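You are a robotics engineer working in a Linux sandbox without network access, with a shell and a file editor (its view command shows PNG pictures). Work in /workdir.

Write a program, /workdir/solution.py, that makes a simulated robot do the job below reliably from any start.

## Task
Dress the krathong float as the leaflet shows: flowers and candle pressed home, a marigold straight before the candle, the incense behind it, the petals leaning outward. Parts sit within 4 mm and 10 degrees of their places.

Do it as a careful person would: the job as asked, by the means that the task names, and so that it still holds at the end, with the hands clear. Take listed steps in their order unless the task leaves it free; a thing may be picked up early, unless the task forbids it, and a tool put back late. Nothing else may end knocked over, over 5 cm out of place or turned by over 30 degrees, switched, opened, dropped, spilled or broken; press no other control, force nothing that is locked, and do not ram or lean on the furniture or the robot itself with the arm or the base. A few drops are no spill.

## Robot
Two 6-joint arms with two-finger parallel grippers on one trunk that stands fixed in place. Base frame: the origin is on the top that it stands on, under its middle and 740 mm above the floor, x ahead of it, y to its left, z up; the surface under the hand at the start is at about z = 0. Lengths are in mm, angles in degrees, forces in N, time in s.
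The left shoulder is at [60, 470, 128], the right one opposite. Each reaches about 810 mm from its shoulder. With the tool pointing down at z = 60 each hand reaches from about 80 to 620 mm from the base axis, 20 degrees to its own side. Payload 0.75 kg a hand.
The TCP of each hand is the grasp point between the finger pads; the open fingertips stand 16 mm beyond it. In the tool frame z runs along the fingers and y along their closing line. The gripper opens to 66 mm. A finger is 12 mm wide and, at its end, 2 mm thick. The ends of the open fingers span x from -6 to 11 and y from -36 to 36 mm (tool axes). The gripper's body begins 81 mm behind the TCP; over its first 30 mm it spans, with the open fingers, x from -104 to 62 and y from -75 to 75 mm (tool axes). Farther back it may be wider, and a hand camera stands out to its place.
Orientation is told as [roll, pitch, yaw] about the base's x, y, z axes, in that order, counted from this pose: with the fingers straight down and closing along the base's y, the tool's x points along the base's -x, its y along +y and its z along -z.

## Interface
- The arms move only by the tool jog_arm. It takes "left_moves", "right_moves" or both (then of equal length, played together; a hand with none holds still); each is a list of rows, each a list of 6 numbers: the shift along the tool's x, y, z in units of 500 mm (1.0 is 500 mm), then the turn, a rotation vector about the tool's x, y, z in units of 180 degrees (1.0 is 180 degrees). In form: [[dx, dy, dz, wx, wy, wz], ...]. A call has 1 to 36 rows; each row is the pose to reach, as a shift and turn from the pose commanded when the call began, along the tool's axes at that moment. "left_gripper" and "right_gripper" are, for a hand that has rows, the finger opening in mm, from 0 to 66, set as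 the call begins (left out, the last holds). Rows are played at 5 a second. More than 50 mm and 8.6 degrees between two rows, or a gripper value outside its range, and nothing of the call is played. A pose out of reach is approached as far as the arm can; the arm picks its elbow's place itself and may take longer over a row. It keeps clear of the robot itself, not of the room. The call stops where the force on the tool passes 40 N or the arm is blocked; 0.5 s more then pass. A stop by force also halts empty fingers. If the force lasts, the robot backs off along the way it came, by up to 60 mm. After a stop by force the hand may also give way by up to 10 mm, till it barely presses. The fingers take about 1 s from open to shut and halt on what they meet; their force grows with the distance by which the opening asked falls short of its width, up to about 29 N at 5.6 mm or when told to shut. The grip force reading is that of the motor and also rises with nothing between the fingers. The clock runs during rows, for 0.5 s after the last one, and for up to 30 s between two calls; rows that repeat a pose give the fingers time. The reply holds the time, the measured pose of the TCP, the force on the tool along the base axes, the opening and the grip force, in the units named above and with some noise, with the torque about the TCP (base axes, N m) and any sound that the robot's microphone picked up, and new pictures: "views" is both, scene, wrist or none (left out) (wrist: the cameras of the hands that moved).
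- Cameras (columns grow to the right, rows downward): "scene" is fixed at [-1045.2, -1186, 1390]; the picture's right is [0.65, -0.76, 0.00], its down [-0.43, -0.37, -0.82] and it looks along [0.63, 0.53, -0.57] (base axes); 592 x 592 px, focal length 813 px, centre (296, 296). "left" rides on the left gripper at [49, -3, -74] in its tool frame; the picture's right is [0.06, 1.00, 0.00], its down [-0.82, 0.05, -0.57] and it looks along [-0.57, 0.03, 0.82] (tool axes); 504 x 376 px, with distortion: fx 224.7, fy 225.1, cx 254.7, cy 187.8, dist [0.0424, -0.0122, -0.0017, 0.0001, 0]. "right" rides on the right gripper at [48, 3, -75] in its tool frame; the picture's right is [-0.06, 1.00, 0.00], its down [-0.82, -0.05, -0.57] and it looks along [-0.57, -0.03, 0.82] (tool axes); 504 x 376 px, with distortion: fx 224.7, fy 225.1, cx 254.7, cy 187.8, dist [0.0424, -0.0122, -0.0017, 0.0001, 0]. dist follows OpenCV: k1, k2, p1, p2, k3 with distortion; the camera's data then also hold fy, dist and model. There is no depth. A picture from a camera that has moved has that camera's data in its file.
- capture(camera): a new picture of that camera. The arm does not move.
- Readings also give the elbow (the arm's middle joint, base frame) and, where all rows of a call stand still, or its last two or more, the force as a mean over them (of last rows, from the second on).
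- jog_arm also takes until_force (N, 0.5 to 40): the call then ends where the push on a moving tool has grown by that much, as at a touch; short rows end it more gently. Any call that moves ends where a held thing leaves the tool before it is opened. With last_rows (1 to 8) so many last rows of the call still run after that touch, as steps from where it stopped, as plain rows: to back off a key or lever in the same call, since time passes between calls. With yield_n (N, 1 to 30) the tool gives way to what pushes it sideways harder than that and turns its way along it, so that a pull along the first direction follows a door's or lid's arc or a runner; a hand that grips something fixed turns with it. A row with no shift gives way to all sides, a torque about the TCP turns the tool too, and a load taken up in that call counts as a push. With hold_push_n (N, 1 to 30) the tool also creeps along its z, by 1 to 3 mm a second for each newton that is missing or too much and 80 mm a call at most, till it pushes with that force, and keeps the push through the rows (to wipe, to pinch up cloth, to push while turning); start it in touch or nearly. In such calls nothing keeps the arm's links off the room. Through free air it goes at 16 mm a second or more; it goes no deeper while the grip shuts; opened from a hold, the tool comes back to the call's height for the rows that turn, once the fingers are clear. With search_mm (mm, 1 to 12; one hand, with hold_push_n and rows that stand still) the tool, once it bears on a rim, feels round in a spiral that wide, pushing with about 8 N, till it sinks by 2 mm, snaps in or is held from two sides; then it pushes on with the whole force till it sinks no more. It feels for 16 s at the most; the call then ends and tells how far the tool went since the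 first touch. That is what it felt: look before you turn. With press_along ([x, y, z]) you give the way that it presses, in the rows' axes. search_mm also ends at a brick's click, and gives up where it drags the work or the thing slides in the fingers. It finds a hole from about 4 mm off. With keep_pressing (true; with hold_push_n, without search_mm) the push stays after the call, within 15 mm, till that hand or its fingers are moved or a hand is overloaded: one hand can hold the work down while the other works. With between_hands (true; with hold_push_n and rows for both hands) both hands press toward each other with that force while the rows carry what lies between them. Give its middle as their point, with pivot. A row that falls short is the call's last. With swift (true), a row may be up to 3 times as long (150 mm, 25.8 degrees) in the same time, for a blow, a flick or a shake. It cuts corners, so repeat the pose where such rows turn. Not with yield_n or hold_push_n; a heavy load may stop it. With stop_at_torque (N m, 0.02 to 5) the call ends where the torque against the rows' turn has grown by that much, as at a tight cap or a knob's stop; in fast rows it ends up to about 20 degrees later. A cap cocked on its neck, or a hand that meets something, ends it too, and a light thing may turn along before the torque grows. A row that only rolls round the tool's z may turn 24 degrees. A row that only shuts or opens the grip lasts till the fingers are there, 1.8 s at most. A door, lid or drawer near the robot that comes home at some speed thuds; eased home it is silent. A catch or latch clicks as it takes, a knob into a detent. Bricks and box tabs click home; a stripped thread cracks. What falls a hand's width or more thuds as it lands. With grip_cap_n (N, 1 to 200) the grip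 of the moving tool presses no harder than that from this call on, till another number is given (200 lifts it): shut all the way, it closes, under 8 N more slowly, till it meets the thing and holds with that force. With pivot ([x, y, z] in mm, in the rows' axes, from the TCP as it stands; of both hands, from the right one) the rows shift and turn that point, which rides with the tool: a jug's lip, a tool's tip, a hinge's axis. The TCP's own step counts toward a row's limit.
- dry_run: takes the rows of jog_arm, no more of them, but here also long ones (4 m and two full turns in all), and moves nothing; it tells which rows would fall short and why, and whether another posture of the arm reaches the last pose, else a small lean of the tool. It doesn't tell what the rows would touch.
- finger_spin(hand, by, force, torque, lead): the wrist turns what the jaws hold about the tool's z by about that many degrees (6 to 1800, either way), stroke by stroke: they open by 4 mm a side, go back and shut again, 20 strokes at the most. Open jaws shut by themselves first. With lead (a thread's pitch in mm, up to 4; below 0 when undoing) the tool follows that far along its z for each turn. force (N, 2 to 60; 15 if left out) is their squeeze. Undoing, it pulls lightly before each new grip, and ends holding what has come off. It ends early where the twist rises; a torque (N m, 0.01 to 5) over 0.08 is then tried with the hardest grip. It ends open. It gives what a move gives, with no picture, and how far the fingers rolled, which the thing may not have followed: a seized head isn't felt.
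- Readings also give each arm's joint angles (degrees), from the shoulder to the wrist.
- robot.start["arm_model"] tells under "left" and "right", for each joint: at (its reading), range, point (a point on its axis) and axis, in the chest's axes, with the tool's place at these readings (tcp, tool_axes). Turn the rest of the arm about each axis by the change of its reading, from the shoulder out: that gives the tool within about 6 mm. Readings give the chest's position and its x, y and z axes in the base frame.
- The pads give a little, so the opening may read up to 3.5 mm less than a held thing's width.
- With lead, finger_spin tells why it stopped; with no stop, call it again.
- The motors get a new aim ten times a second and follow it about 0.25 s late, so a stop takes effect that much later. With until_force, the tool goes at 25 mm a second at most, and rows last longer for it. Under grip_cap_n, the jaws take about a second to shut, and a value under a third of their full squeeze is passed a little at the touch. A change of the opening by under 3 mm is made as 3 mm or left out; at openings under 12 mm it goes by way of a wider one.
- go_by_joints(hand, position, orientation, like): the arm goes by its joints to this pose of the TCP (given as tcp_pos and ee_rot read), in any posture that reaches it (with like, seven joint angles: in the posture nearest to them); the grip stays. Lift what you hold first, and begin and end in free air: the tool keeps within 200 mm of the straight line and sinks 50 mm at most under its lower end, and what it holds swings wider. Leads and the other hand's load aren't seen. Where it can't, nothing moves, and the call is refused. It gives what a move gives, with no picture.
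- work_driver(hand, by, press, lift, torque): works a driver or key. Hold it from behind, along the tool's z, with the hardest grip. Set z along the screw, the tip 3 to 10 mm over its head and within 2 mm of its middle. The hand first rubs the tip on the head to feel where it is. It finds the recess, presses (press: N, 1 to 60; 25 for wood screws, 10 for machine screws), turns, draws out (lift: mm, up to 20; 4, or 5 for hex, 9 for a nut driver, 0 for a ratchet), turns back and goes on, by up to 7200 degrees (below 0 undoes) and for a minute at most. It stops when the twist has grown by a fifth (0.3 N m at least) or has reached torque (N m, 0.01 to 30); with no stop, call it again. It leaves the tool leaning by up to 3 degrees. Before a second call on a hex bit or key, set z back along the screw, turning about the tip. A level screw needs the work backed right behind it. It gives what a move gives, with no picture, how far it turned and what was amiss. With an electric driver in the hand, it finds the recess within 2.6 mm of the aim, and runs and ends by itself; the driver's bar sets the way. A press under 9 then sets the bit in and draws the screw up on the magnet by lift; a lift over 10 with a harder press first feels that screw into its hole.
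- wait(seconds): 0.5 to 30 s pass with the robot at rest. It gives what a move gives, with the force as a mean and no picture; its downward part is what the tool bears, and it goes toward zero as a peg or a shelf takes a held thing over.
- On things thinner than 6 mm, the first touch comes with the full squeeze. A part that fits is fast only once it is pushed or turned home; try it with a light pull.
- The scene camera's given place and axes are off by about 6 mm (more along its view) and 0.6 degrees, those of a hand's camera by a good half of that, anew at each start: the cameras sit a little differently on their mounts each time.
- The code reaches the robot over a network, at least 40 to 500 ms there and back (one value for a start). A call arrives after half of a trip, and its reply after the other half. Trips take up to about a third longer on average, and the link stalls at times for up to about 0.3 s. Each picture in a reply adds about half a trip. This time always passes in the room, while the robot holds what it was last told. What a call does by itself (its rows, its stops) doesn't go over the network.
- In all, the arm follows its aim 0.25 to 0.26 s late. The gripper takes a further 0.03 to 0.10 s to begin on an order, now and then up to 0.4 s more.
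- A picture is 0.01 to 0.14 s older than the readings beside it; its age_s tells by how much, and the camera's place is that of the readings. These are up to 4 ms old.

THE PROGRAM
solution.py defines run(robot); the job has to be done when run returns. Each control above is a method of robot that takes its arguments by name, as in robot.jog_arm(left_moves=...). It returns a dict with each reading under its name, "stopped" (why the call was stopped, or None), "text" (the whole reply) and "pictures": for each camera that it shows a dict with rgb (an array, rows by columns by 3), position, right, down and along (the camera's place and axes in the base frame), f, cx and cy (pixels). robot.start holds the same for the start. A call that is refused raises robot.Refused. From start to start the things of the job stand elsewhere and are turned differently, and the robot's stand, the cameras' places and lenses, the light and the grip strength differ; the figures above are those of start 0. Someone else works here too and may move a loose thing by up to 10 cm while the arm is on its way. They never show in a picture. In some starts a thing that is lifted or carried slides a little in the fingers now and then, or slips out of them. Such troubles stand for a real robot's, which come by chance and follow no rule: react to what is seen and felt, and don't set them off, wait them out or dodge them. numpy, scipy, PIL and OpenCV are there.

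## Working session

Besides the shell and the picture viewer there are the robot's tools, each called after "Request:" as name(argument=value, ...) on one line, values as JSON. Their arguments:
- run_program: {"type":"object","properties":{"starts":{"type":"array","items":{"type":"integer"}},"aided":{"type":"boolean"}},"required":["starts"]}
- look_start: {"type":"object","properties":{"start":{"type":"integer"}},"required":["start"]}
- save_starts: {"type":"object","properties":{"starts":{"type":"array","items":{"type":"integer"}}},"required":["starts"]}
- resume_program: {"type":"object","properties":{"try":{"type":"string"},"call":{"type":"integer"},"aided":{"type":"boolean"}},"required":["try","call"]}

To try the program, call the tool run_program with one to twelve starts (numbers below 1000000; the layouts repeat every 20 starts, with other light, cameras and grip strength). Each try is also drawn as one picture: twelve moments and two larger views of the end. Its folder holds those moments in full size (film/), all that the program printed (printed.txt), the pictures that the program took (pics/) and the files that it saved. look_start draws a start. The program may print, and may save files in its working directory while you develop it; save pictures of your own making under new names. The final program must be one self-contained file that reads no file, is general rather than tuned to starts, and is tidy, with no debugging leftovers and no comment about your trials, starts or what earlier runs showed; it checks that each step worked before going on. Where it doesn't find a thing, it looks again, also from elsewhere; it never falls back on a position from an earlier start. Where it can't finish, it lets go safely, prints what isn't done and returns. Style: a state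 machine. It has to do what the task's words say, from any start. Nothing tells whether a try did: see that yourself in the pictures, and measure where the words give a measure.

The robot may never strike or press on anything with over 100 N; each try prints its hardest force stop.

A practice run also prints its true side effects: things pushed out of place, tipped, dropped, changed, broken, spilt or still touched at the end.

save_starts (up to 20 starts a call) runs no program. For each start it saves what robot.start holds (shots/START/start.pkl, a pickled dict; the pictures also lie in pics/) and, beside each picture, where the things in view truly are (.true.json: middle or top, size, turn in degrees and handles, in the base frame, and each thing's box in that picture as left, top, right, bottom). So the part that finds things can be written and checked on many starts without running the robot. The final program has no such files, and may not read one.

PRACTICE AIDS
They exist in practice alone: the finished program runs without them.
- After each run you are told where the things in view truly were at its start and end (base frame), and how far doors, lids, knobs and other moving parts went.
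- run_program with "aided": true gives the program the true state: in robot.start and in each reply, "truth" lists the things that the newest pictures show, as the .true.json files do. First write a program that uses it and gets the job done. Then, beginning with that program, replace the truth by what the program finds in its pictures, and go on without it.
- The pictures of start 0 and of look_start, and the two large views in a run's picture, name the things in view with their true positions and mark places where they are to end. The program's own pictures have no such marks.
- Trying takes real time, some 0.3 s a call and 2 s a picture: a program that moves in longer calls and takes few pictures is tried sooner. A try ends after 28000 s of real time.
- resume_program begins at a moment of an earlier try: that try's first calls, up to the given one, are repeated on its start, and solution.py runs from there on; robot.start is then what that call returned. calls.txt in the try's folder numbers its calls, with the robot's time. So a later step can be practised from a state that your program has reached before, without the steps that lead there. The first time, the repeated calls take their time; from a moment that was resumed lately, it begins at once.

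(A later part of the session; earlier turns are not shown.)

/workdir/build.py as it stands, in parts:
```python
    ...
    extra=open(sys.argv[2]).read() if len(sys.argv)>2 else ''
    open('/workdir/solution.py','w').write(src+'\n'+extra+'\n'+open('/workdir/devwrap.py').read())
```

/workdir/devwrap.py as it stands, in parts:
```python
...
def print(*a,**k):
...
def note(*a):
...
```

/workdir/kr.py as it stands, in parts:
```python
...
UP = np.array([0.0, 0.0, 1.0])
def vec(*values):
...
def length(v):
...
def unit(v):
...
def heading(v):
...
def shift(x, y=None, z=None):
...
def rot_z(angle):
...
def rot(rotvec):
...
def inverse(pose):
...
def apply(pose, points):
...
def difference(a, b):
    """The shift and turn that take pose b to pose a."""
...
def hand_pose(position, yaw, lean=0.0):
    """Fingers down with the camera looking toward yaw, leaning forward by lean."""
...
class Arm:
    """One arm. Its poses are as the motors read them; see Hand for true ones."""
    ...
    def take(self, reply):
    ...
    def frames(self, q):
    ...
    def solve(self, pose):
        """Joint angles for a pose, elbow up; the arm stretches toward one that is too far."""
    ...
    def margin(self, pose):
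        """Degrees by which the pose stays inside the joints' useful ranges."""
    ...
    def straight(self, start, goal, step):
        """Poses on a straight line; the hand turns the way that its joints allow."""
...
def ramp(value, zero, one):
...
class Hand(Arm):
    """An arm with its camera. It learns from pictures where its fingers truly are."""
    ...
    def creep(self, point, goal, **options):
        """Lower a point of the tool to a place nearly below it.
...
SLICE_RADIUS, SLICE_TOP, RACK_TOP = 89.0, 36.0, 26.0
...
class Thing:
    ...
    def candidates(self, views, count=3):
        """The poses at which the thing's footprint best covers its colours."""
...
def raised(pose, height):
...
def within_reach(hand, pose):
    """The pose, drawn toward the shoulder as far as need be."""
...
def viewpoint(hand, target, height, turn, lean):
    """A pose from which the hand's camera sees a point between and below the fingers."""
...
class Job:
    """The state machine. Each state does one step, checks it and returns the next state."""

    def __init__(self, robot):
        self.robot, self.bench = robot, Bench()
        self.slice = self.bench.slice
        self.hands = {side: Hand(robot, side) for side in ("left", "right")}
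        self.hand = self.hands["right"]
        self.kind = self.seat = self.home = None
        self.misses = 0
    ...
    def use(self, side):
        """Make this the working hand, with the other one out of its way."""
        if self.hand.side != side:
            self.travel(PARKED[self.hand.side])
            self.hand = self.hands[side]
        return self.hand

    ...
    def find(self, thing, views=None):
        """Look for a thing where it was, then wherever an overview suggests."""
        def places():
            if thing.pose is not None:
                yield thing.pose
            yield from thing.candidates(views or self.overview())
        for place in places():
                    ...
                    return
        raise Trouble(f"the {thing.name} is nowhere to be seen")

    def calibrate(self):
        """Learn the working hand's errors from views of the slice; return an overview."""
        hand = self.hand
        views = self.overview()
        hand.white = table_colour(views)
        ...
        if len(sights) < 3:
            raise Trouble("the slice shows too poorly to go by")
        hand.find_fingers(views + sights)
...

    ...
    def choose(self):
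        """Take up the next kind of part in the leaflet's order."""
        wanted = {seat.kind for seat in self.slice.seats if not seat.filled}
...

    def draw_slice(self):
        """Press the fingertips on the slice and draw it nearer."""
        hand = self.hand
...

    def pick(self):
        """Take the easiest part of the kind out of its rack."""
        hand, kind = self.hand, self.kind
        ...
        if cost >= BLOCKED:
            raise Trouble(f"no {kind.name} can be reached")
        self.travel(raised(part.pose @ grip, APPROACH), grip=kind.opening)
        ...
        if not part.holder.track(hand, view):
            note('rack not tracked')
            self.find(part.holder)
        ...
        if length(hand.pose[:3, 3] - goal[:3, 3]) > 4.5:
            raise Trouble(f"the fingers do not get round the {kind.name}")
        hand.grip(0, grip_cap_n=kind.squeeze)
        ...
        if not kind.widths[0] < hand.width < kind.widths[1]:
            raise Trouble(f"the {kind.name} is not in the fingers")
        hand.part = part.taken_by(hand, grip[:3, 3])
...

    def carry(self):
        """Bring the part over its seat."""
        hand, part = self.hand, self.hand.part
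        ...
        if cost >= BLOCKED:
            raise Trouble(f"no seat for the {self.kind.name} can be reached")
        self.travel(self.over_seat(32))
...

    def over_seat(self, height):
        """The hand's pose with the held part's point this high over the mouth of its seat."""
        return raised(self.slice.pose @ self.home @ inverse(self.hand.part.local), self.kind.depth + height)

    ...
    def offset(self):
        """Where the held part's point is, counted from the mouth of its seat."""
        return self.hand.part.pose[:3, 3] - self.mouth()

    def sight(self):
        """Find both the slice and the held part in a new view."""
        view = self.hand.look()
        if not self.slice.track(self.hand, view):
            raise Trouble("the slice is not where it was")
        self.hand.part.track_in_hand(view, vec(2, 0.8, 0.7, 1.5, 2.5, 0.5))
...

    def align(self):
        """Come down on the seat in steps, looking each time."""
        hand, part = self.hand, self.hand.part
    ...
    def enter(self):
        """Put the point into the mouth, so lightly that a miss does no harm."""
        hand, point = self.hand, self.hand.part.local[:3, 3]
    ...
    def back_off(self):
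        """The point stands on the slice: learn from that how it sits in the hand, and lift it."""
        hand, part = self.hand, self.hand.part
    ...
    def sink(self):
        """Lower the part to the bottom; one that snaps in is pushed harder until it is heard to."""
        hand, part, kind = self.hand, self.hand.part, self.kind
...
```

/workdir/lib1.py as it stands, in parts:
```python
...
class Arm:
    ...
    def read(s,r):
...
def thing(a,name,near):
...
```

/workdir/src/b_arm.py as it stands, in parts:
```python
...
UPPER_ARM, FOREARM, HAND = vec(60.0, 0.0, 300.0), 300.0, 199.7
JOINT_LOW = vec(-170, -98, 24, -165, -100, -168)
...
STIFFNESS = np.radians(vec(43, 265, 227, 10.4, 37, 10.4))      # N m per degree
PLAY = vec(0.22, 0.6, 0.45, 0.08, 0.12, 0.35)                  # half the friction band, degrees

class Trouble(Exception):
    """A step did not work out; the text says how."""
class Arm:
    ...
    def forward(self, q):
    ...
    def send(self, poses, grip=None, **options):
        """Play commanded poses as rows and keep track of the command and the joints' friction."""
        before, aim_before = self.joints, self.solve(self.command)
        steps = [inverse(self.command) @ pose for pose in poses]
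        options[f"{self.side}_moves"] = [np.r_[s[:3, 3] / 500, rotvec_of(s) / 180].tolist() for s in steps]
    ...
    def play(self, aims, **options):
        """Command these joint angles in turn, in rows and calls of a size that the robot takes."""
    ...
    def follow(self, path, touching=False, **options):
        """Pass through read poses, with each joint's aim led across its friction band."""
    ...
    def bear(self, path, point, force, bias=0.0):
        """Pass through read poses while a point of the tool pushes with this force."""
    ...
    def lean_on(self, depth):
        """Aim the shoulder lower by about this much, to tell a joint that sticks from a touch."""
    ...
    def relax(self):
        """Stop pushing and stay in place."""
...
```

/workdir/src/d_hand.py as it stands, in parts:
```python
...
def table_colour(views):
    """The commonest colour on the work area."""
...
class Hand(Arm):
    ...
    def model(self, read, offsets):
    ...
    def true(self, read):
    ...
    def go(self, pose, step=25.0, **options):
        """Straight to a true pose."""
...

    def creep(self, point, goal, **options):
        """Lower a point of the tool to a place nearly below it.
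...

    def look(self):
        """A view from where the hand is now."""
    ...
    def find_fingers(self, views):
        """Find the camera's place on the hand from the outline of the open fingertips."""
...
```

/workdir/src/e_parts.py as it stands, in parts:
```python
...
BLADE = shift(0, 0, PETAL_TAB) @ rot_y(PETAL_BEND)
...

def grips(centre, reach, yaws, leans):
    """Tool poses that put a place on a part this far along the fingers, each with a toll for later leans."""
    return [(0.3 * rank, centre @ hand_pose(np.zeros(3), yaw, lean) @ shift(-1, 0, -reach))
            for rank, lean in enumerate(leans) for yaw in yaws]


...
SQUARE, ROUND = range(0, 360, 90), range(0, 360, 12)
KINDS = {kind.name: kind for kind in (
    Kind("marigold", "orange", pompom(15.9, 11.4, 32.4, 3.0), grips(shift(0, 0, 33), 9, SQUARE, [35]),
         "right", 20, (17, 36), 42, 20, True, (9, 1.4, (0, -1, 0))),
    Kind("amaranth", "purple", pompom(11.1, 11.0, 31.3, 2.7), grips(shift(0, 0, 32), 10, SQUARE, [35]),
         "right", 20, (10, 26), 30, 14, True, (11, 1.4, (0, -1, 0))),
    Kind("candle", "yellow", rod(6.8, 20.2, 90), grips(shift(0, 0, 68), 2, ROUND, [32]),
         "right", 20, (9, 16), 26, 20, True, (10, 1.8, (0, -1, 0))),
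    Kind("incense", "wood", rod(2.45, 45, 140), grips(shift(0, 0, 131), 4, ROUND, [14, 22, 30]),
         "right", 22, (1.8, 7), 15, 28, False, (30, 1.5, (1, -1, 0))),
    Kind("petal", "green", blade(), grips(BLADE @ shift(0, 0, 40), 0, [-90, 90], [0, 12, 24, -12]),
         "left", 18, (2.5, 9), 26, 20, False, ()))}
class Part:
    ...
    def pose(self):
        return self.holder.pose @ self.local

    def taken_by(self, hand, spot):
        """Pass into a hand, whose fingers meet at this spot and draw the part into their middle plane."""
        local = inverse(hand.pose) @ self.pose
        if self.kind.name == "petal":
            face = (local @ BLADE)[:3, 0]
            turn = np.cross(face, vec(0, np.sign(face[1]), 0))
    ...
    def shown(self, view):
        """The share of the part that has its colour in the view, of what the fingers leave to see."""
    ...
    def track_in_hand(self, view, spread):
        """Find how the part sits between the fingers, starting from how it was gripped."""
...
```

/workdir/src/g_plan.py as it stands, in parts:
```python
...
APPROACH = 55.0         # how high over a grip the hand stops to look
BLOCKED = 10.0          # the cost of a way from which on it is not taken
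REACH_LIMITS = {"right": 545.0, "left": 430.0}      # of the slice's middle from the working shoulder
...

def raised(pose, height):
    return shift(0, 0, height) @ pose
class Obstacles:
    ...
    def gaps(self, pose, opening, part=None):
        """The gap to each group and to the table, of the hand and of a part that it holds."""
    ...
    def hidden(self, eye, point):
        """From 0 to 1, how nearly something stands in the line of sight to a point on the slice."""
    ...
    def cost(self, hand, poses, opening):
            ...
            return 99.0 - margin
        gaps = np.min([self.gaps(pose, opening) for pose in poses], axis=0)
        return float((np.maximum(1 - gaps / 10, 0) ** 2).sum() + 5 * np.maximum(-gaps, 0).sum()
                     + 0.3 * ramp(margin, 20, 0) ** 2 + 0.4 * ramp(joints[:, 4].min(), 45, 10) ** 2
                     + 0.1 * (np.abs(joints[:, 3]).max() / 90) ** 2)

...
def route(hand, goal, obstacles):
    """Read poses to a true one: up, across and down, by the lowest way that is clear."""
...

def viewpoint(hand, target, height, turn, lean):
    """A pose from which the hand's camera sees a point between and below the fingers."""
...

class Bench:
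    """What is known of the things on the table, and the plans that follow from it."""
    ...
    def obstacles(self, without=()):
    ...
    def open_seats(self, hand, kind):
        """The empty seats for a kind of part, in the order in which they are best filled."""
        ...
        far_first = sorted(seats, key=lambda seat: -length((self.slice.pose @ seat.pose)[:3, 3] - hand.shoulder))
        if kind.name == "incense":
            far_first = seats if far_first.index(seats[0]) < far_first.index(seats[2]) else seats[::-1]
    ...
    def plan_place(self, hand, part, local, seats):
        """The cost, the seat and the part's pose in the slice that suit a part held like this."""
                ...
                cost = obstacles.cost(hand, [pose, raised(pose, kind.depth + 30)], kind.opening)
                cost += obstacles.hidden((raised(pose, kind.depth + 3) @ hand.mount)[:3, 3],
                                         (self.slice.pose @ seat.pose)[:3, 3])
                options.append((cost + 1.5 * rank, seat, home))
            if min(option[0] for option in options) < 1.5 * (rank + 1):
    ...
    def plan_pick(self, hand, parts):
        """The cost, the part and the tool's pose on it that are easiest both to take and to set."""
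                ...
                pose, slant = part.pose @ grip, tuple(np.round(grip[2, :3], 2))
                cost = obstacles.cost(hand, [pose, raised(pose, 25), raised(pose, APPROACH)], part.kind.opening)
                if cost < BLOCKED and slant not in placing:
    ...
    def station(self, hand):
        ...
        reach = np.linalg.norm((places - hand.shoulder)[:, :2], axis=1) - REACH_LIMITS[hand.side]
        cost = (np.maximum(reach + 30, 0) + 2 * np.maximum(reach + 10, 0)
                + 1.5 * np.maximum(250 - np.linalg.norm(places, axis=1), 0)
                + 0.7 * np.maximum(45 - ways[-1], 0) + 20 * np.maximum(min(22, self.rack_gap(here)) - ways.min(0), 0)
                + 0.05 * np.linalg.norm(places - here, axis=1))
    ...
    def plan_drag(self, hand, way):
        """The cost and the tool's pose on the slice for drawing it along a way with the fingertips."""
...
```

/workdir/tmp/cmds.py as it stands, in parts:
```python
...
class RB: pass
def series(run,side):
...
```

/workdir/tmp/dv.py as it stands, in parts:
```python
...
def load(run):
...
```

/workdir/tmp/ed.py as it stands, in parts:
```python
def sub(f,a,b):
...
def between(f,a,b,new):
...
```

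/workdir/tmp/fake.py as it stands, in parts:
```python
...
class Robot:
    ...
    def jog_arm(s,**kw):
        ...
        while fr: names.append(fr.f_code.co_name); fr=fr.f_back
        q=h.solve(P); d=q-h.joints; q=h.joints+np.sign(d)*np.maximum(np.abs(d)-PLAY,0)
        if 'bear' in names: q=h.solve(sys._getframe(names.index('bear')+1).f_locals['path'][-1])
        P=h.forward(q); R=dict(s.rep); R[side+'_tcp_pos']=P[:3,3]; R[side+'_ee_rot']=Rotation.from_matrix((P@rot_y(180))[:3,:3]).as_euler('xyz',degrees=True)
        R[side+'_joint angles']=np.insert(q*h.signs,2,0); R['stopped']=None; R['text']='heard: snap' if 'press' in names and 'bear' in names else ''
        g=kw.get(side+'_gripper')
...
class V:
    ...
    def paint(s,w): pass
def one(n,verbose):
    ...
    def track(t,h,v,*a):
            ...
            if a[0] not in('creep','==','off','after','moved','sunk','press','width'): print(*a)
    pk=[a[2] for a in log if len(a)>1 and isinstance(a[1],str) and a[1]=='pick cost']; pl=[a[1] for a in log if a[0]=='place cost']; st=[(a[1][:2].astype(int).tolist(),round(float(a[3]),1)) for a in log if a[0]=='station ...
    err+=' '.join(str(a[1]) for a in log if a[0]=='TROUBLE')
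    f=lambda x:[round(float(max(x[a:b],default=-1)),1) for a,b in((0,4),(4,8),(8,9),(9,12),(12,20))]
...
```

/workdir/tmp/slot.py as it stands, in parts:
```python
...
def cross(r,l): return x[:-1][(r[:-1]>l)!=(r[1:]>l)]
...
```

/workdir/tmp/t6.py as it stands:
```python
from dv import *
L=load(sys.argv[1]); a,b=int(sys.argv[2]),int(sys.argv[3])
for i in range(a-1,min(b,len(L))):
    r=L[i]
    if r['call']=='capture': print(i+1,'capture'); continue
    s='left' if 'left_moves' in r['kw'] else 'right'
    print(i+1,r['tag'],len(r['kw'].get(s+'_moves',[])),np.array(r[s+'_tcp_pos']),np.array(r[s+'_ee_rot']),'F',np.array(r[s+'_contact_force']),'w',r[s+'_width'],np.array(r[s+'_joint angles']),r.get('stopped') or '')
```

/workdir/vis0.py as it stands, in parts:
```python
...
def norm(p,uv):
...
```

```bash
cd /workdir && cat $(ls -d runs/* | tail -1)/notes.txt
```

```text
[336] 0 12 mean [ 0.2 -0.6 14.7  1.  -0.1  6.9 -0.7 -0.2  6.4  1.   0.2 -3. ]
[336]    std [1.7 1.2 1.9 1.4 1.1 1.1 0.9 0.9 1.2 1.5 0.7 1.6] final [1.1 2.2 1.4 1.8 2.5 3.4 1.2 1.9 1.9 1.9 0.8 1.4]
[336] 1 12 mean [ 1.  -0.8 14.5  0.6  0.1  7.7  0.3  0.2  3.   0.  -0.3 -3.3]
[336]    std [0.8 1.2 1.1 1.4 0.6 1.6 1.3 0.7 1.1 1.4 0.5 1. ] final [1.6 0.2 1.3 0.9 2.  1.4 1.2 1.3 2.9 1.1 1.  1.6]
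[336] 2 12 mean [ 0.3 -0.9 14.   1.1  0.4  7.7 -0.2  0.1  2.9  0.1 -0.2 -3.3]
[336]    std [0.9 0.9 1.5 1.5 1.1 1.4 1.2 0.9 1.6 1.5 0.6 2.1] final [2.1 1.1 1.2 0.7 0.4 2.2 3.3 1.5 1.2 1.8 0.9 0.2]
[336] 3 12 mean [ 0.6 -0.1 14.8  1.3  0.1  7.8 -0.3  0.1  2.7 -0.3 -0.2 -3.5]
[336]    std [1.3 1.4 1.3 1.  0.5 1.2 1.2 0.7 1.5 1.4 0.4 1.5] final [2.9 1.6 1.7 1.2 0.7 0.8 0.5 1.  0.5 1.8 0.7 1.9]
```

```bash
cd /workdir/tmp && cat > t9.py <<'E'
from cmds import *
np.set_printoptions(precision=2,suppress=True,linewidth=220,sign=' ',floatmode='fixed')
run='020_start6'; S=series(run,'right'); d=sorted(glob.glob(f'/workdir/runs/{run}*'))[-1]; rb=RB(); rb.start=pickle.load(open(d+'/start.pkl','rb')); a=Arm(rb,'right')
E=[e for k,e in enumerate(S) if e['tag'].startswith('creep2') and S[k-1]['tag'].startswith('creep2')]
def grav(q):
    fr=a.frames(q); T=fr[-1]; return np.array([[np.cross(v,-UP)@fr[j][:3,ax] for v in (T[:3,2],T[:3,0])] for j,ax in ((3,2),(4,1))])
aim=np.array([e['c'][-1]-e['c0'] for e in E]); got=np.array([e['q']-e['q0'] for e in E]); lb=np.array([e['c0']-e['q0'] for e in E]); la=lb+aim-got; G=np.array([grav(e['q']) for e in E])
print('err std',(got-aim).std(0),'mean',(got-aim).mean(0))
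for j in (1,2,3,4):
    X=np.c_[lb[:,j],np.clip(aim[:,j],-.2,.2),np.ones(len(E))]
    if j>=3: X=np.c_[X,G[:,j-3]]
    w,*_=np.linalg.lstsq(X,la[:,j],rcond=None); print(j+1,w,'res',(la[:,j]-X@w).std().round(3))
for e,x,g,b in list(zip(E,aim,got,lb))[:26]: print(e['i'],'q2',x[1].round(2),g[1].round(2),'q3',g[2].round(2),'q5 aim %.2f got %.2f lagb %.2f'%(x[4],g[4],b[4]))
E
python t9.py
```

```text
err std [ 0.03  0.19  0.11  0.13  0.22  0.07] mean [-0.00  0.00  0.00 -0.01  0.01 -0.00]
2 [ 0.12  0.05  0.25] res 0.148
3 [ 8.31e-01 -4.84e+11 -1.93e-03] res 0.103
4 [ 0.47  0.00  0.34  0.15  0.01] res 0.102
5 [ 0.19 -0.04 -0.01  0.46  0.10] res 0.17
13 q2 0.54 0.73 q3 -0.1 q5 aim -0.41 got -0.40 lagb -0.05
14 q2 0.73 0.65 q3 0.0 q5 aim -0.11 got -0.32 lagb -0.07
20 q2 0.33 0.48 q3 -0.14 q5 aim -0.00 got 0.18 lagb 0.06
21 q2 0.76 0.43 q3 0.01 q5 aim -0.25 got -0.57 lagb -0.13
27 q2 0.63 0.47 q3 -0.01 q5 aim 0.07 got -0.05 lagb 0.05
28 q2 1.0 1.22 q3 0.08 q5 aim -0.07 got 0.28 lagb 0.17
41 q2 0.64 0.59 q3 0.02 q5 aim -0.15 got -0.32 lagb -0.20
42 q2 0.82 0.77 q3 0.03 q5 aim -0.04 got -0.10 lagb -0.03
48 q2 0.58 0.94 q3 -0.01 q5 aim 0.25 got 0.58 lagb 0.32
49 q2 0.43 0.11 q3 0.0 q5 aim -0.51 got -0.61 lagb -0.00
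55 q2 0.7 0.79 q3 0.0 q5 aim 0.34 got 0.21 lagb 0.12
56 q2 0.69 0.7 q3 0.08 q5 aim -0.07 got 0.11 lagb 0.25
69 q2 0.72 0.52 q3 0.1 q5 aim 0.09 got -0.19 lagb -0.23
70 q2 0.94 0.77 q3 -0.01 q5 aim -0.02 got -0.19 lagb 0.05
76 q2 0.35 0.01 q3 0.01 q5 aim 0.19 got -0.03 lagb -0.17
77 q2 1.15 1.37 q3 0.15 q5 aim 0.03 got 0.02 lagb 0.05
83 q2 0.43 0.16 q3 -0.02 q5 aim -0.11 got -0.10 lagb -0.18
84 q2 1.09 1.4 q3 -0.09 q5 aim -0.17 got 0.16 lagb -0.19
97 q2 0.67 0.76 q3 0.02 q5 aim 0.09 got -0.00 lagb 0.04
98 q2 0.78 0.81 q3 0.09 q5 aim -0.14 got -0.10 lagb 0.14
104 q2 1.0 1.21 q3 0.09 q5 aim -0.07 got 0.01 lagb 0.28
105 q2 0.61 0.6 q3 -0.19 q5 aim -0.38 got -0.21 lagb 0.19
111 q2 0.9 1.14 q3 0.1 q5 aim 0.27 got 0.56 lagb 0.18
112 q2 0.58 0.4 q3 0.0 q5 aim -0.59 got -0.78 lagb -0.11
126 q2 0.64 0.84 q3 -0.01 q5 aim -0.09 got 0.16 lagb 0.19
127 q2 0.73 0.56 q3 -0.09 q5 aim -0.46 got -0.65 lagb -0.05
```

```bash
cd /workdir
cd tmp && python - <<'E'
from fake import *
L=load('018_start5'); rb=Robot(5); h=Hand(rb,'right'); h.take(L[26]); print(h.joints)
for height,turn,lean in ((175, -55, 15), (175, 0, 28), (175, 55, 15), (165, 15, 0)):
    g=viewpoint(h,vec(361.7,166,36),height,turn,lean); print(g[:3,3],h.solve(g),h.margin(g))
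    for rise in (0,30):
        H=max(h.read[2,3],g[2,3])+rise; f,l=(within_reach(h,raised(p,H-p[2,3])) for p in (h.read,g))
        print([round(h.margin(within_reach(h,p))) for p in h.straight(f,l,30)])
E
```

```text
[63.  37.  40.   0.2 83.5 -0.5]
[140.5 118.  175. ] [ 95.9  51.1  30.  -45.   93.7  81.1] 6.034079396459116
[15, 15, 14, 13, 12, 12, 11, 10, 8]
[9, 9, 9, 9, 9, 9, 10, 10, 10]
[316.2  63.8 175. ] [64.3 29.1 62.7  0.2 60.2 -0.4] 36.858575782143106
[25, 31]
[17, 23]
[463.7 -38.8 175. ] [ 33.1  49.8  32.5  45.   93.  -82.1] 8.522335835978836
[15, 14, 13, 12, 11, 11, 11, 11, 11]
[9, 7, 7, 6, 5, 5, 5, 5, 5]
[348.2  77.2 165. ] [ 59.5  40.3  44.4   8.8  71.9 -21.1] 20.35206696941563
[15, 14, 11]
[9, 7, 4]
```

```bash
cd /workdir/tmp && cat > e1.py <<'E'
from ed import *
# ---- arm
sub('b_arm.py',"PLAY = vec(0.22, 0.6, 0.45, 0.08, 0.12, 0.35) ","PLAY = vec(0.22, 0.7, 0.45, 0.05, 0.05, 0.35) ")
sub('b_arm.py',"""-1 to 1

""","""-1 to 1
        self.lags = []              # by how much the joints trailed their aims after each step of a creep

""")
sub('b_arm.py',"""        before, aim_before = self.joints, self.solve(self.command)
""","""        before, aim_before, self.lags = self.joints, self.solve(self.command), []
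""")
between('d_hand.py',"    def creep(","    def look(",'''    def creep(self, point, goal):
        """Lower a point of the tool to a place nearly below it.

        Only the shoulder and the wrist move, since the other joints stick too much for small steps.
        The shoulder's motion shakes the wrist free, so that it trails its aim by its sag alone.
        """
        q, aim, lags = self.solve(self.read), self.solve(self.command), self.lags

        def miss(change):
            pose = self.forward(q + vec(0, change[0], 0, change[1], change[2], 0))
            return (apply(self.true(pose), point) - goal) * vec(1, 1, 0.2)
        drop, roll, pitch = least_squares(miss, vec(0.1, 0, 0), bounds=([0, -5, -4], [5, 5, 4])).x
        if lags:
            lags = lags + [aim - q]
            aim[3:5] = (q + np.mean(lags, axis=0))[3:5]
        else:
            aim += (vec(0, 1, 0, 0, 0, 0) - self.load) * PLAY
        steps = int(drop / 0.4) + 2
        self.play([aim + vec(0, drop * k / steps, 0, roll, pitch, 0) for k in range(steps + 1)])
        self.load, self.lags = vec(0, 1, 0, 0, 0, 0), lags or [self.solve(self.command) - self.solve(self.read)]
        note('creep', vec(drop, roll, pitch), 'left over', goal - apply(self.pose, point))

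    def holds(self):
        return self.part is not None and self.width > self.part.kind.widths[0]

''')
# ---- parts
sub('e_parts.py','''def grips(centre, reach, yaws, leans):
    """Tool poses that put a place on a part this far along the fingers, each with a toll for later leans."""
    return [(0.3 * rank, centre @ hand_pose(np.zeros(3), yaw, lean) @ shift(-1, 0, -reach))
            for rank, lean in enumerate(leans) for yaw in yaws]
''','''def grips(yaws, reach, *choices, frame=np.eye(4)):
    """Tolls and tool poses for a part: each choice is a height on it and a lean, the best one first.

    The part lies this far along the fingers.
    """
    return [(0.3 * rank, frame @ hand_pose(height * UP, yaw, lean) @ shift(-1, 0, -reach))
            for rank, (height, lean) in enumerate(choices) for yaw in yaws]
''')
sub('e_parts.py',"grips(shift(0, 0, 33), 9, SQUARE, [35])","grips(SQUARE, 9, (33, 35))")
sub('e_parts.py',"grips(shift(0, 0, 32), 10, SQUARE, [35])","grips(SQUARE, 10, (32, 35))")
sub('e_parts.py',"grips(shift(0, 0, 68), 2, ROUND, [32])","grips(ROUND, 2, (68, 32))")
sub('e_parts.py',"grips(shift(0, 0, 131), 4, ROUND, [14, 22, 30])","grips(ROUND, 3, (88, 28), (106, 22), (131, 14))")
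sub('e_parts.py',"grips(BLADE @ shift(0, 0, 40), 0, [-90, 90], [0, 12, 24, -12])","grips((-90, 90), 0, (40, 0), (40, 12), (40, 24), (40, -12), frame=BLADE)")
sub('e_parts.py',"""        return self.holder.pose @ self.local

""","""        return self.holder.pose @ self.local

    def backed(self, grip, distance):
        \"\"\"A tool pose on the part, drawn back along the part's length.\"\"\"
        return shift((self.pose @ BLADE if self.kind.name == "petal" else self.pose)[:3, 2] * distance) @ grip

""")
# ---- planning
sub('g_plan.py',"""        gaps = np.min([self.gaps(pose, opening) for pose in poses], axis=0)
""","""        gaps = np.min([np.r_[self.gaps(pose, opening), forearm_gap(hand, pose)] for pose in poses], axis=0)
""")
sub('g_plan.py',"""                     + 0.1 * (np.abs(joints[:, 3]).max() / 90) ** 2)""","""                     + 2.0 * ramp(joints[:, 2].min(), 55, 24) ** 2 + 0.1 * (np.abs(joints[:, 3]).max() / 90) ** 2)""")
sub('g_plan.py',"""def raised(""",'''def forearm_gap(hand, pose):
    """The room between the robot's pole and an arm that reaches past it."""
    arm = (pose[:3, 3] - HAND * pose[:3, 2] - hand.shoulder)[:2]
    return length(hand.shoulder[:2] + arm * np.clip(-hand.shoulder[:2] @ arm / (arm @ arm), 0, 1)) - 68


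def raised(''')
between('g_plan.py',"def viewpoint(","class Bench",'''def viewpoint(hand, target, height, turn, lean, obstacles):
    """A clear pose from which the hand's camera sees a point between and below the fingers."""
    options = []
    for rise, share in ((0, 1), (0, 0.7), (0, 0.4), (0, 0), (35, 1), (35, 0), (70, 0)):
        yaw = heading(target - hand.shoulder) + turn * share
        for slant in range(lean, 50, 5):
            pose = hand_pose(vec(0, 0, height + rise), yaw, slant)
            eye = (pose @ hand.mount)[:3, 3]
            seen = eye + rot_z(yaw)[:3, 0] * (eye[2] - target[2]) * np.tan(np.radians(slant + 18))
            pose = shift((target - seen) * vec(1, 1, 0)) @ pose
            if hand.solve(pose)[2] > JOINT_LOW[2] + 10:
                break
        pose = within_reach(hand, pose)
        gap = min(obstacles.gaps(pose, hand.width, hand.part)[:-2].min(), forearm_gap(hand, pose), hand.margin(pose) * 4)
        options.append((min(gap, 14), pose))
    return max(options, key=lambda option: option[0])[1]


''')
sub('g_plan.py',"""                cost += obstacles.hidden((raised(pose, kind.depth + 3) @ hand.mount)[:3, 3],
                                         (self.slice.pose @ seat.pose)[:3, 3])
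""","""                cost += 2 * obstacles.hidden((raised(pose, kind.depth + 3) @ hand.mount)[:3, 3],
                                             (self.slice.pose @ seat.pose)[:3, 3])
""")
sub('g_plan.py',"[pose, raised(pose, 25), raised(pose, APPROACH)], part.kind.opening)","[pose, part.backed(pose, 25), part.backed(pose, APPROACH)],\n                                      part.kind.opening)")
sub('g_plan.py',"""        cost = (np.maximum(reach + 30, 0) + 2 * np.maximum(reach + 10, 0)
                + 1.5 * np.maximum(250 - np.linalg.norm(places, axis=1), 0)
""","""        cost = (np.maximum(reach + 30, 0) + 2 * np.maximum(reach - 40, 0)
                + 2 * np.maximum(245 - np.linalg.norm(places, axis=1), 0)
""")
E
python e1.py && cat > ../src/h_job.py <<'E'
# ---------------------------------------------------------------- the job

PARKED = {"left": hand_pose(vec(240, 420, 260), -15), "right": hand_pose(vec(240, -410, 260), 15)}
OVERVIEW = {"left": ((330, 330), (330, 60)), "right": ((330, -300), (330, -130), (300, 40))}
FINGERTIPS = vec(2, 0, 16)
PATIENCE = 90           # steps that one part may take; a trouble counts as eight


class Job:
    """The state machine. Each state does one step, checks it and returns the next state."""

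    def __init__(self, robot):
        self.robot, self.bench = robot, Bench()
        self.slice = self.bench.slice
        self.hands = {side: Hand(robot, side) for side in ("left", "right")}
        self.hand = self.hands["right"]
        self.kind = self.seat = self.home = None
        self.misses = self.effort = self.drags = 0
        self.surveyed = []

    def run(self):
        state = self.survey
        while state:
            self.effort += 1
            if self.effort > PATIENCE:
                state = self.give_up
            note('==', state.__name__)
            try:
                state = state()
            except (Trouble, self.robot.Refused) as trouble:
                note('TROUBLE', trouble)
                self.effort += 8
                state = None if state == self.give_up else self.recover
        self.report()

    def report(self):
        for kind in KINDS:
            count = sum(seat.kind == kind and not seat.filled for seat in self.slice.seats)
            if count:
                print(f"Not done: {count} x {kind} not set in the slice.")

    # Moves and looks that the states share.

    def use(self, side):
        """Make this the working hand, with the other one out of its way."""
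        if self.hand.side != side:
            self.travel(PARKED[self.hand.side])
            self.hand = self.hands[side]
        return self.hand

    def travel(self, pose, **options):
        self.hand.follow(route(self.hand, pose, self.bench.obstacles()), **options)

    def look_at(self, target, height, turn=0, lean=5):
        self.travel(viewpoint(self.hand, target, height, turn, lean, self.bench.obstacles()))
        return self.hand.look()

    def overview(self):
        return [self.look_at(vec(x, y, 20), 250) for x, y in OVERVIEW[self.hand.side]]

    def find(self, thing, views=None):
        """Look for a thing where it was, then wherever an overview suggests."""
        def places():
            if thing.pose is not None:
                yield thing.pose
            yield from thing.candidates(views or self.overview())
        for place in places():
            for height, turn, lean in ((215, 0, 10), (200, -40, 20), (200, 40, 20)):
                if thing.track(self.hand, self.look_at(apply(place, thing.top * UP), height, turn, lean)):
                    return
        raise Trouble(f"the {thing.name} is nowhere to be seen")

    def calibrate(self):
        """Learn the working hand's errors from views of the slice; return an overview."""
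        hand = self.hand
        views = self.overview()
        hand.white = table_colour(views)
        for view in views:
            view.paint(hand.white)
        self.find(self.slice, views)
        sights = []
        for height, turn, lean in ((175, -55, 15), (175, 0, 28), (175, 55, 15), (165, 15, 0)):
            view = self.look_at(apply(self.slice.pose, SLICE_TOP * UP), height, turn, lean)
            if self.slice.track(hand, view):
                sights.append(view)
        if len(sights) < 3:
            raise Trouble("the slice shows too poorly to go by")
        hand.find_fingers(views + sights)
        hand.calibrate(sights)
        note('offsets', hand.offsets, 'mount', difference(hand.mount, hand.stated_mount)[:3])
        self.find(self.slice)
        for view in views:
            view.pose = hand.model(view.read, hand.offsets) @ hand.mount
        return views

    def over_seat(self, height):
        """The hand's pose with the held part's point this high over the mouth of its seat."""
        return raised(self.slice.pose @ self.home @ inverse(self.hand.part.local), self.kind.depth + height)

    def mouth(self):
        return (self.slice.pose @ self.seat.pose)[:3, 3]

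    def offset(self):
        """Where the held part's point is, counted from the mouth of its seat."""
        return self.hand.part.pose[:3, 3] - self.mouth()

    def sight(self):
        """Find both the slice and the held part in a new view."""
        view = self.hand.look()
        if not self.hand.holds():
            raise Trouble(f"the {self.kind.name} has slipped out")
        if not self.slice.track(self.hand, view):
            raise Trouble("the slice is not where it was")
        self.hand.part.track_in_hand(view, vec(2, 0.8, 0.7, 1.5, 2.5, 0.5))
        note('off', self.offset(), 'turn', difference(self.hand.part.pose, self.slice.pose @ self.home)[3:])
        return view

    # The states.

    def survey(self):
        """Let each hand learn its errors and find the slice and its racks."""
        for side in ("left", "right"):
            if side not in self.surveyed:
                self.use(side)
                views = self.calibrate()
                for rack in self.bench.racks:
                    if rack.parts[0].kind.side == side:
                        self.find(rack, views)
                self.surveyed.append(side)
        self.effort = 0
        return self.choose

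    def choose(self):
        """Take up the next kind of part in the leaflet's order."""
        wanted = {seat.kind for seat in self.slice.seats if not seat.filled}
        self.kind = next((kind for kind in KINDS.values() if kind.name in wanted), None)
        if self.kind is None:
            return self.finish
        if self.hand.side != self.kind.side:
            self.use(self.kind.side)
            self.find(self.slice)
            self.drags = 0
        if length((self.slice.pose[:3, 3] - self.hand.shoulder)[:2]) > REACH_LIMITS[self.hand.side]:
            if length(self.bench.station(self.hand) - self.slice.pose[:3, 3]) > 25 + 15 * self.drags:
                return self.draw_slice
        return self.pick

    def draw_slice(self):
        """Press the fingertips on the slice and draw it nearer."""
        hand = self.hand
        station = self.bench.station(hand)
        cost, grip = self.bench.plan_drag(hand, station - self.slice.pose[:3, 3])
        note('station', station, 'cost', cost)
        if cost >= BLOCKED:
            return self.pick
        self.travel(raised(self.slice.pose @ grip, 45), grip=12)
        before = self.slice.pose
        if not self.slice.track(hand, hand.look()):
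            raise Trouble("the slice is not where it was")
        if length(difference(self.slice.pose, before)) > 15:
            return self.choose
        self.drags += 1
        hand.go(raised(self.slice.pose @ grip, -3), 8)
        start, way = hand.read, station - self.slice.pose[:3, 3]
        hand.bear([start] * 2, FINGERTIPS, -20 * UP)
        hand.bear(hand.straight(start, shift(way) @ start, 8), FINGERTIPS, 7 * unit(way) - 20 * UP)
        hand.relax()
        self.slice.pose = shift(way) @ self.slice.pose
        hand.go(raised(hand.pose, 45))
        self.find(self.slice)
        return self.choose

    def pick(self):
        """Take the easiest part of the kind out of its rack."""
        hand, kind = self.hand, self.kind
        parts = [part for part in self.bench.parts if part.kind is kind and part.holder in self.bench.racks]
        if not parts:
            return self.give_up
        cost, part, grip = self.bench.plan_pick(hand, parts)
        note(kind.name, 'pick cost', round(cost, 2), part.pose[:3, 3], hand.solve(part.pose @ grip), grip[2, 3])
        if cost >= BLOCKED:
            raise Trouble(f"no {kind.name} can be reached")
        self.travel(part.backed(part.pose @ grip, APPROACH), grip=kind.opening)
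        before, view = part.pose, hand.look()
        if not part.holder.track(hand, view):
            note('rack not tracked')
            self.find(part.holder)
            return self.pick
        note('moved', difference(part.pose, before), 'shown', part.shown(view))
        if length(difference(part.pose, before)) > 12:
            return self.pick
        if part.shown(view) < 0.3:
            note('MISSING')
            part.holder = None
            return self.choose
        goal = part.pose @ grip
        if length((part.backed(goal, APPROACH) - hand.pose)[:2, 3]) > 4:
            hand.go(part.backed(goal, APPROACH - 12), 10)
        hand.go(part.backed(goal, 10), 10)
        hand.creep(np.zeros(3), goal[:3, 3])
        if length(hand.pose[:3, 3] - goal[:3, 3]) > 5:
            raise Trouble(f"the fingers do not get round the {kind.name}")
        hand.grip(0, grip_cap_n=kind.squeeze)
        note('width', hand.width, difference(hand.pose, goal))
        if not kind.widths[0] < hand.width < kind.widths[1]:
            raise Trouble(f"the {kind.name} is not in the fingers")
        hand.part, hand.snapped, self.misses = part.taken_by(hand, grip[:3, 3]), False, 0
        hand.go(raised(hand.pose, kind.depth + 15), 7)
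        return self.carry

    def carry(self):
        """Bring the part over its seat."""
        hand, part = self.hand, self.hand.part
        cost, self.seat, self.home = self.bench.plan_place(hand, part, part.local,
                                                           self.bench.open_seats(hand, self.kind))
        note('place cost', round(cost, 2), 'seat', self.slice.seats.index(self.seat), hand.solve(self.over_seat(0)))
        if cost >= BLOCKED:
            raise Trouble(f"no seat for the {self.kind.name} can be reached")
        self.travel(self.over_seat(30))
        before = self.slice.pose
        self.sight()
        return self.carry if length(difference(self.slice.pose, before)) > 12 else self.align

    def align(self):
        """Come down on the seat in steps, looking each time."""
        hand, part = self.hand, self.hand.part
        hand.go(self.over_seat(16), 6)
        self.sight()
        hand.creep(part.local[:3, 3], self.mouth() + 9 * UP)
        if self.offset()[2] > 6.5:
            hand.creep(part.local[:3, 3], self.mouth() + 4.5 * UP)
        self.sight()
        return self.enter

    def enter(self):
        """Put the point into the mouth, so lightly that a miss does no harm."""
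        hand, point = self.hand, self.hand.part.local[:3, 3]
        aim = self.mouth() + apply(rot_z(137 * self.misses), vec(0.55 * max(self.misses - 1, 0) ** 0.7, 0, 0))
        hand.creep(point, aim - 3.5 * UP)
        if self.offset()[2] > -2.2:
            hand.lean_on(2.5)
        note('entered', self.offset(), hand.force)
        return self.sink if self.offset()[2] < -2.2 else self.back_off

    def back_off(self):
        """The point stands on the slice: learn from that how it sits in the hand, and lift it."""
        hand, part = self.hand, self.hand.part
        note('BLOCKED')
        view = self.sight()
        ray = part.pose[:3, 3] - view.pose[:3, 3]
        part.local = inverse(hand.pose) @ shift(-ray * self.offset()[2] / ray[2]) @ part.pose
        part.gripped = part.local
        hand.relax()
        hand.go(raised(hand.pose, 26), 6, touching=True)
        self.misses += 1
        return self.align

    def sink(self):
        """Lower the part to the bottom; one that snaps in is pushed harder until it is heard to."""
        hand, part, kind = self.hand, self.hand.part, self.kind
        line, point, bias = hand.read, part.local[:3, 3], np.zeros(6)
        hand.go(raised(hand.pose, -kind.depth - self.offset()[2] - 1), 4, touching=True)
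        note('sunk', self.offset()[2], hand.force, hand.width)
        note(hand.look() and 'looked')
        for force in range(7, 40, 4):
            if hand.snapped or not kind.snaps and (force > 7 or self.offset()[2] < 1.5 - kind.depth):
                break
            upright = raised(line, hand.read[2, 3] - line[2, 3])
            bias[3:] += 0.6 * (hand.solve(upright) - hand.solve(hand.read))[3:] * (force > 7)
            hand.bear([upright] * 2, point, -force * UP, bias)
            note('press', force, difference(hand.read, line), hand.force, hand.snapped)
        if kind.snaps and not hand.snapped:
            raise Trouble(f"the {kind.name} does not snap in")
        return self.release

    def release(self):
        hand, part = self.hand, self.hand.part
        hand.relax()
        hand.grip(self.kind.opening)
        hand.part, part.holder, part.local, self.seat.filled = None, self.slice, self.home, True
        self.effort = 0
        hand.go(part.backed(hand.pose, 45), 10)
        view = hand.look()
        note('after', self.slice.track(hand, view), part.shown(view))
        return self.choose

    def recover(self):
        """After a trouble: stop pushing, come up and get one's bearings again."""
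        hand = self.hand
        hand.relax()
        if hand.holds() and hand.snapped:
            return self.release
        if hand.part and not hand.holds():
            note('LOST', hand.part.pose[:3, 3])
            hand.part.holder, hand.part = None, None
        if not hand.part and self.kind and hand.width < self.kind.opening - 3:
            hand.grip(self.kind.opening)
        if hand.pose[2, 3] < 200:
            hand.go(within_reach(hand, raised(hand.pose, 45)), 10, touching=True)
        if len(self.surveyed) < 2:
            return self.survey
        self.find(self.slice)
        return self.carry if hand.part else self.choose

    def give_up(self):
        return self.finish()

    def finish(self):
        self.travel(PARKED[self.hand.side])


def run(robot):
    Job(robot).run()
E
cat >> ../devwrap.py <<'E'
_give=Job.give_up
def give_up(self):
    note('GIVEUP',self.kind and self.kind.name)
    if self.hand.part or len(self.surveyed)<2 or globals().get('STRICT'): return _give(self)
    s=self.bench.open_seats(self.hand,self.kind)[0]; s.kind='skip'; self.effort=0; KINDS.setdefault('skip',None); del KINDS['skip']
    return self.choose
Job.give_up=give_up
E
python - <<'E'
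s=open('/workdir/devwrap.py').read()
s=s.replace("""    s=self.bench.open_seats(self.hand,self.kind)[0]; s.kind='skip'; self.effort=0; KINDS.setdefault('skip',None); del KINDS['skip']
""","""    self.slice.seats.remove(self.bench.open_seats(self.hand,self.kind)[0]); self.effort=0; self.seat=None
""")
open('/workdir/devwrap.py','w').write(s)
s=open('/workdir/tmp/fake.py').read()
s=s.replace("""        q=h.solve(P); d=q-h.joints; q=h.joints+np.sign(d)*np.maximum(np.abs(d)-PLAY,0)
""","""        q=h.joints
        for r in np.array(kw[side+'_moves']): d=h.solve(h.command@shift(r[:3]*500)@rot(r[3:]*180))-q; q=q+np.sign(d)*np.maximum(np.abs(d)-PLAY,0)
""").replace("'heard: snap' if 'press' in names and 'bear' in names","'heard: snap' if 'sink' in names and 'bear' in names")
s=s.replace("err+=' '.join(str(a[1]) for a in log if a[0]=='TROUBLE')","err+=str([str(a[1]) for a in log if a[0]=='TROUBLE'][:2])+str([int(a[-1]) for a in log if a[0]=='incense' and len(a)>4])")
open('/workdir/tmp/fake.py','w').write(s)
E
sed -i 's/        if kind.name == "incense":/        if kind.name == "incense" and len(seats) == 3:/' ../src/g_plan.py
cd .. && python build.py dev && cd tmp && (seq 0 19 | xargs -P 2 -I{} python -c "
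from fake import *
one({},False)" | grep -v "Not done" | sort -n | cut -c1-240)
```

```text
0 [([255, 5], 0.0), ([225, 95], 0.3)] pick [0.6, 1.9, 0.0, 0.3, 0.1] place [0.3, 1.8, 0.0, 0.3, 0.0] 12s sim664 pics145 [][91, 91, 91]
1 [([245, 15], 0.0), ([230, 110], 0.2)] pick [0.6, 1.6, 0.0, 0.0, 0.1] place [0.3, 1.6, 0.0, 0.0, 0.0] 12s sim659 pics145 [][91, 91, 91]
2 [([245, 15], 0.0), ([225, 95], 0.3)] pick [0.7, 1.7, 0.0, 0.0, 0.2] place [0.3, 1.9, 0.0, 0.0, 0.1] 13s sim677 pics145 [][91, 91, 91]
3 [([235, 75], 0.4)] pick [0.6, 1.8, 0.0, 0.0, 0.9] place [0.3, 1.9, 0.0, 0.0, 0.9] 11s sim666 pics143 [][91, 91, 91]
4 [([220, 105], 0.4)] pick [0.6, 2.1, 0.0, 4.9, 0.2] place [0.3, 1.9, 0.0, 4.7, 0.0] 10s sim644 pics143 [][91, 91, 91]
5 [([225, 100], 0.5)] pick [0.6, 2.1, 0.0, 0.6, 0.2] place [0.3, 1.8, 0.0, 0.6, 0.0] 10s sim645 pics143 [][91, 91, 91]
6 [([245, 10], 0.0), ([230, 90], 0.5)] pick [0.6, 1.6, 0.0, 0.0, 0.1] place [0.3, 1.6, 0.0, 0.0, 0.1] 11s sim675 pics145 [][91, 91, 91]
7 [([245, 10], 0.2), ([230, 110], 0.4)] pick [0.6, 1.6, 0.0, 0.0, 0.1] place [0.3, 1.8, 0.0, 0.1, 0.0] 11s sim665 pics145 [][91, 91, 91]
8 [([230, 85], 0.8)] pick [0.6, 2.3, 0.0, 0.3, 0.3] place [0.3, 2.2, 0.0, 0.2, 0.3] 11s sim661 pics143 [][91, 91, 91]
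9 [([230, 90], 0.3)] pick [0.6, 2.1, 0.0, 0.1, 0.1] place [0.3, 1.9, 0.0, 0.1, 0.1] 12s sim653 pics143 [][91, 91, 91]
10 [([165, 185], 0.5)] pick [0.6, 1.8, 0.0, 0.0, 0.7] place [0.3, 1.7, 0.0, 0.0, 0.0] 13s sim662 pics143 [][91, 91, 91]
11 [([300, -15], 0.0), ([220, 110], 0.4)] pick [0.6, 1.7, 0.0, 0.0, 0.1] place [0.3, 1.8, 0.0, 0.0, 0.0] 12s sim657 pics145 [][91, 91, 91]
12 [([240, 55], 0.4), ([230, 110], 0.3)] pick [0.6, 1.6, 0.0, 0.3, 0.1] place [0.3, 1.8, 0.0, 0.3, 0.0] 12s sim662 pics145 [][91, 91, 91]
13 [([290, -10], 0.0), ([225, 105], 0.3)] pick [0.6, 1.9, 0.0, 0.3, 0.1] place [0.3, 1.7, 0.0, 0.3, 0.0] 12s sim663 pics145 [][91, 91, 91]
14 [([240, 115], 0.5)] pick [0.6, 2.8, 0.0, 0.0, 0.9] place [0.3, 2.0, 0.0, 0.0, 0.0] 10s sim624 pics143 [][91, 91, 91]
15 [([225, 90], 0.2)] pick [0.6, 2.8, 0.0, 0.0, 0.5] place [0.3, 2.0, 0.0, 0.0, 0.1] 10s sim629 pics143 [][91, 91, 91]
16 [([230, 110], 0.5)] pick [0.6, 1.9, 0.0, 0.1, 0.0] place [0.3, 2.0, 0.0, 0.1, 0.0] 12s sim638 pics143 [][91, 91, 91]
17 [([255, 5], 0.0), ([230, 110], 0.3)] pick [0.6, 1.9, 0.0, 0.0, 0.6] place [0.3, 1.6, 0.0, 0.0, 0.0] 13s sim688 pics145 [][91, 91, 91]
18 [([240, 60], 0.2), ([230, 110], 0.4)] pick [0.6, 1.9, 0.0, 0.2, 0.5] place [0.3, 2.0, 0.0, 0.2, 0.0] 12s sim688 pics145 [][91, 91, 91]
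19 [([245, 20], 0.2), ([220, 110], 0.3)] pick [0.6, 1.9, 0.0, 0.0, 0.0] place [0.3, 1.8, 0.0, 0.0, 0.1] 13s sim688 pics145 [][91, 91, 91]
```

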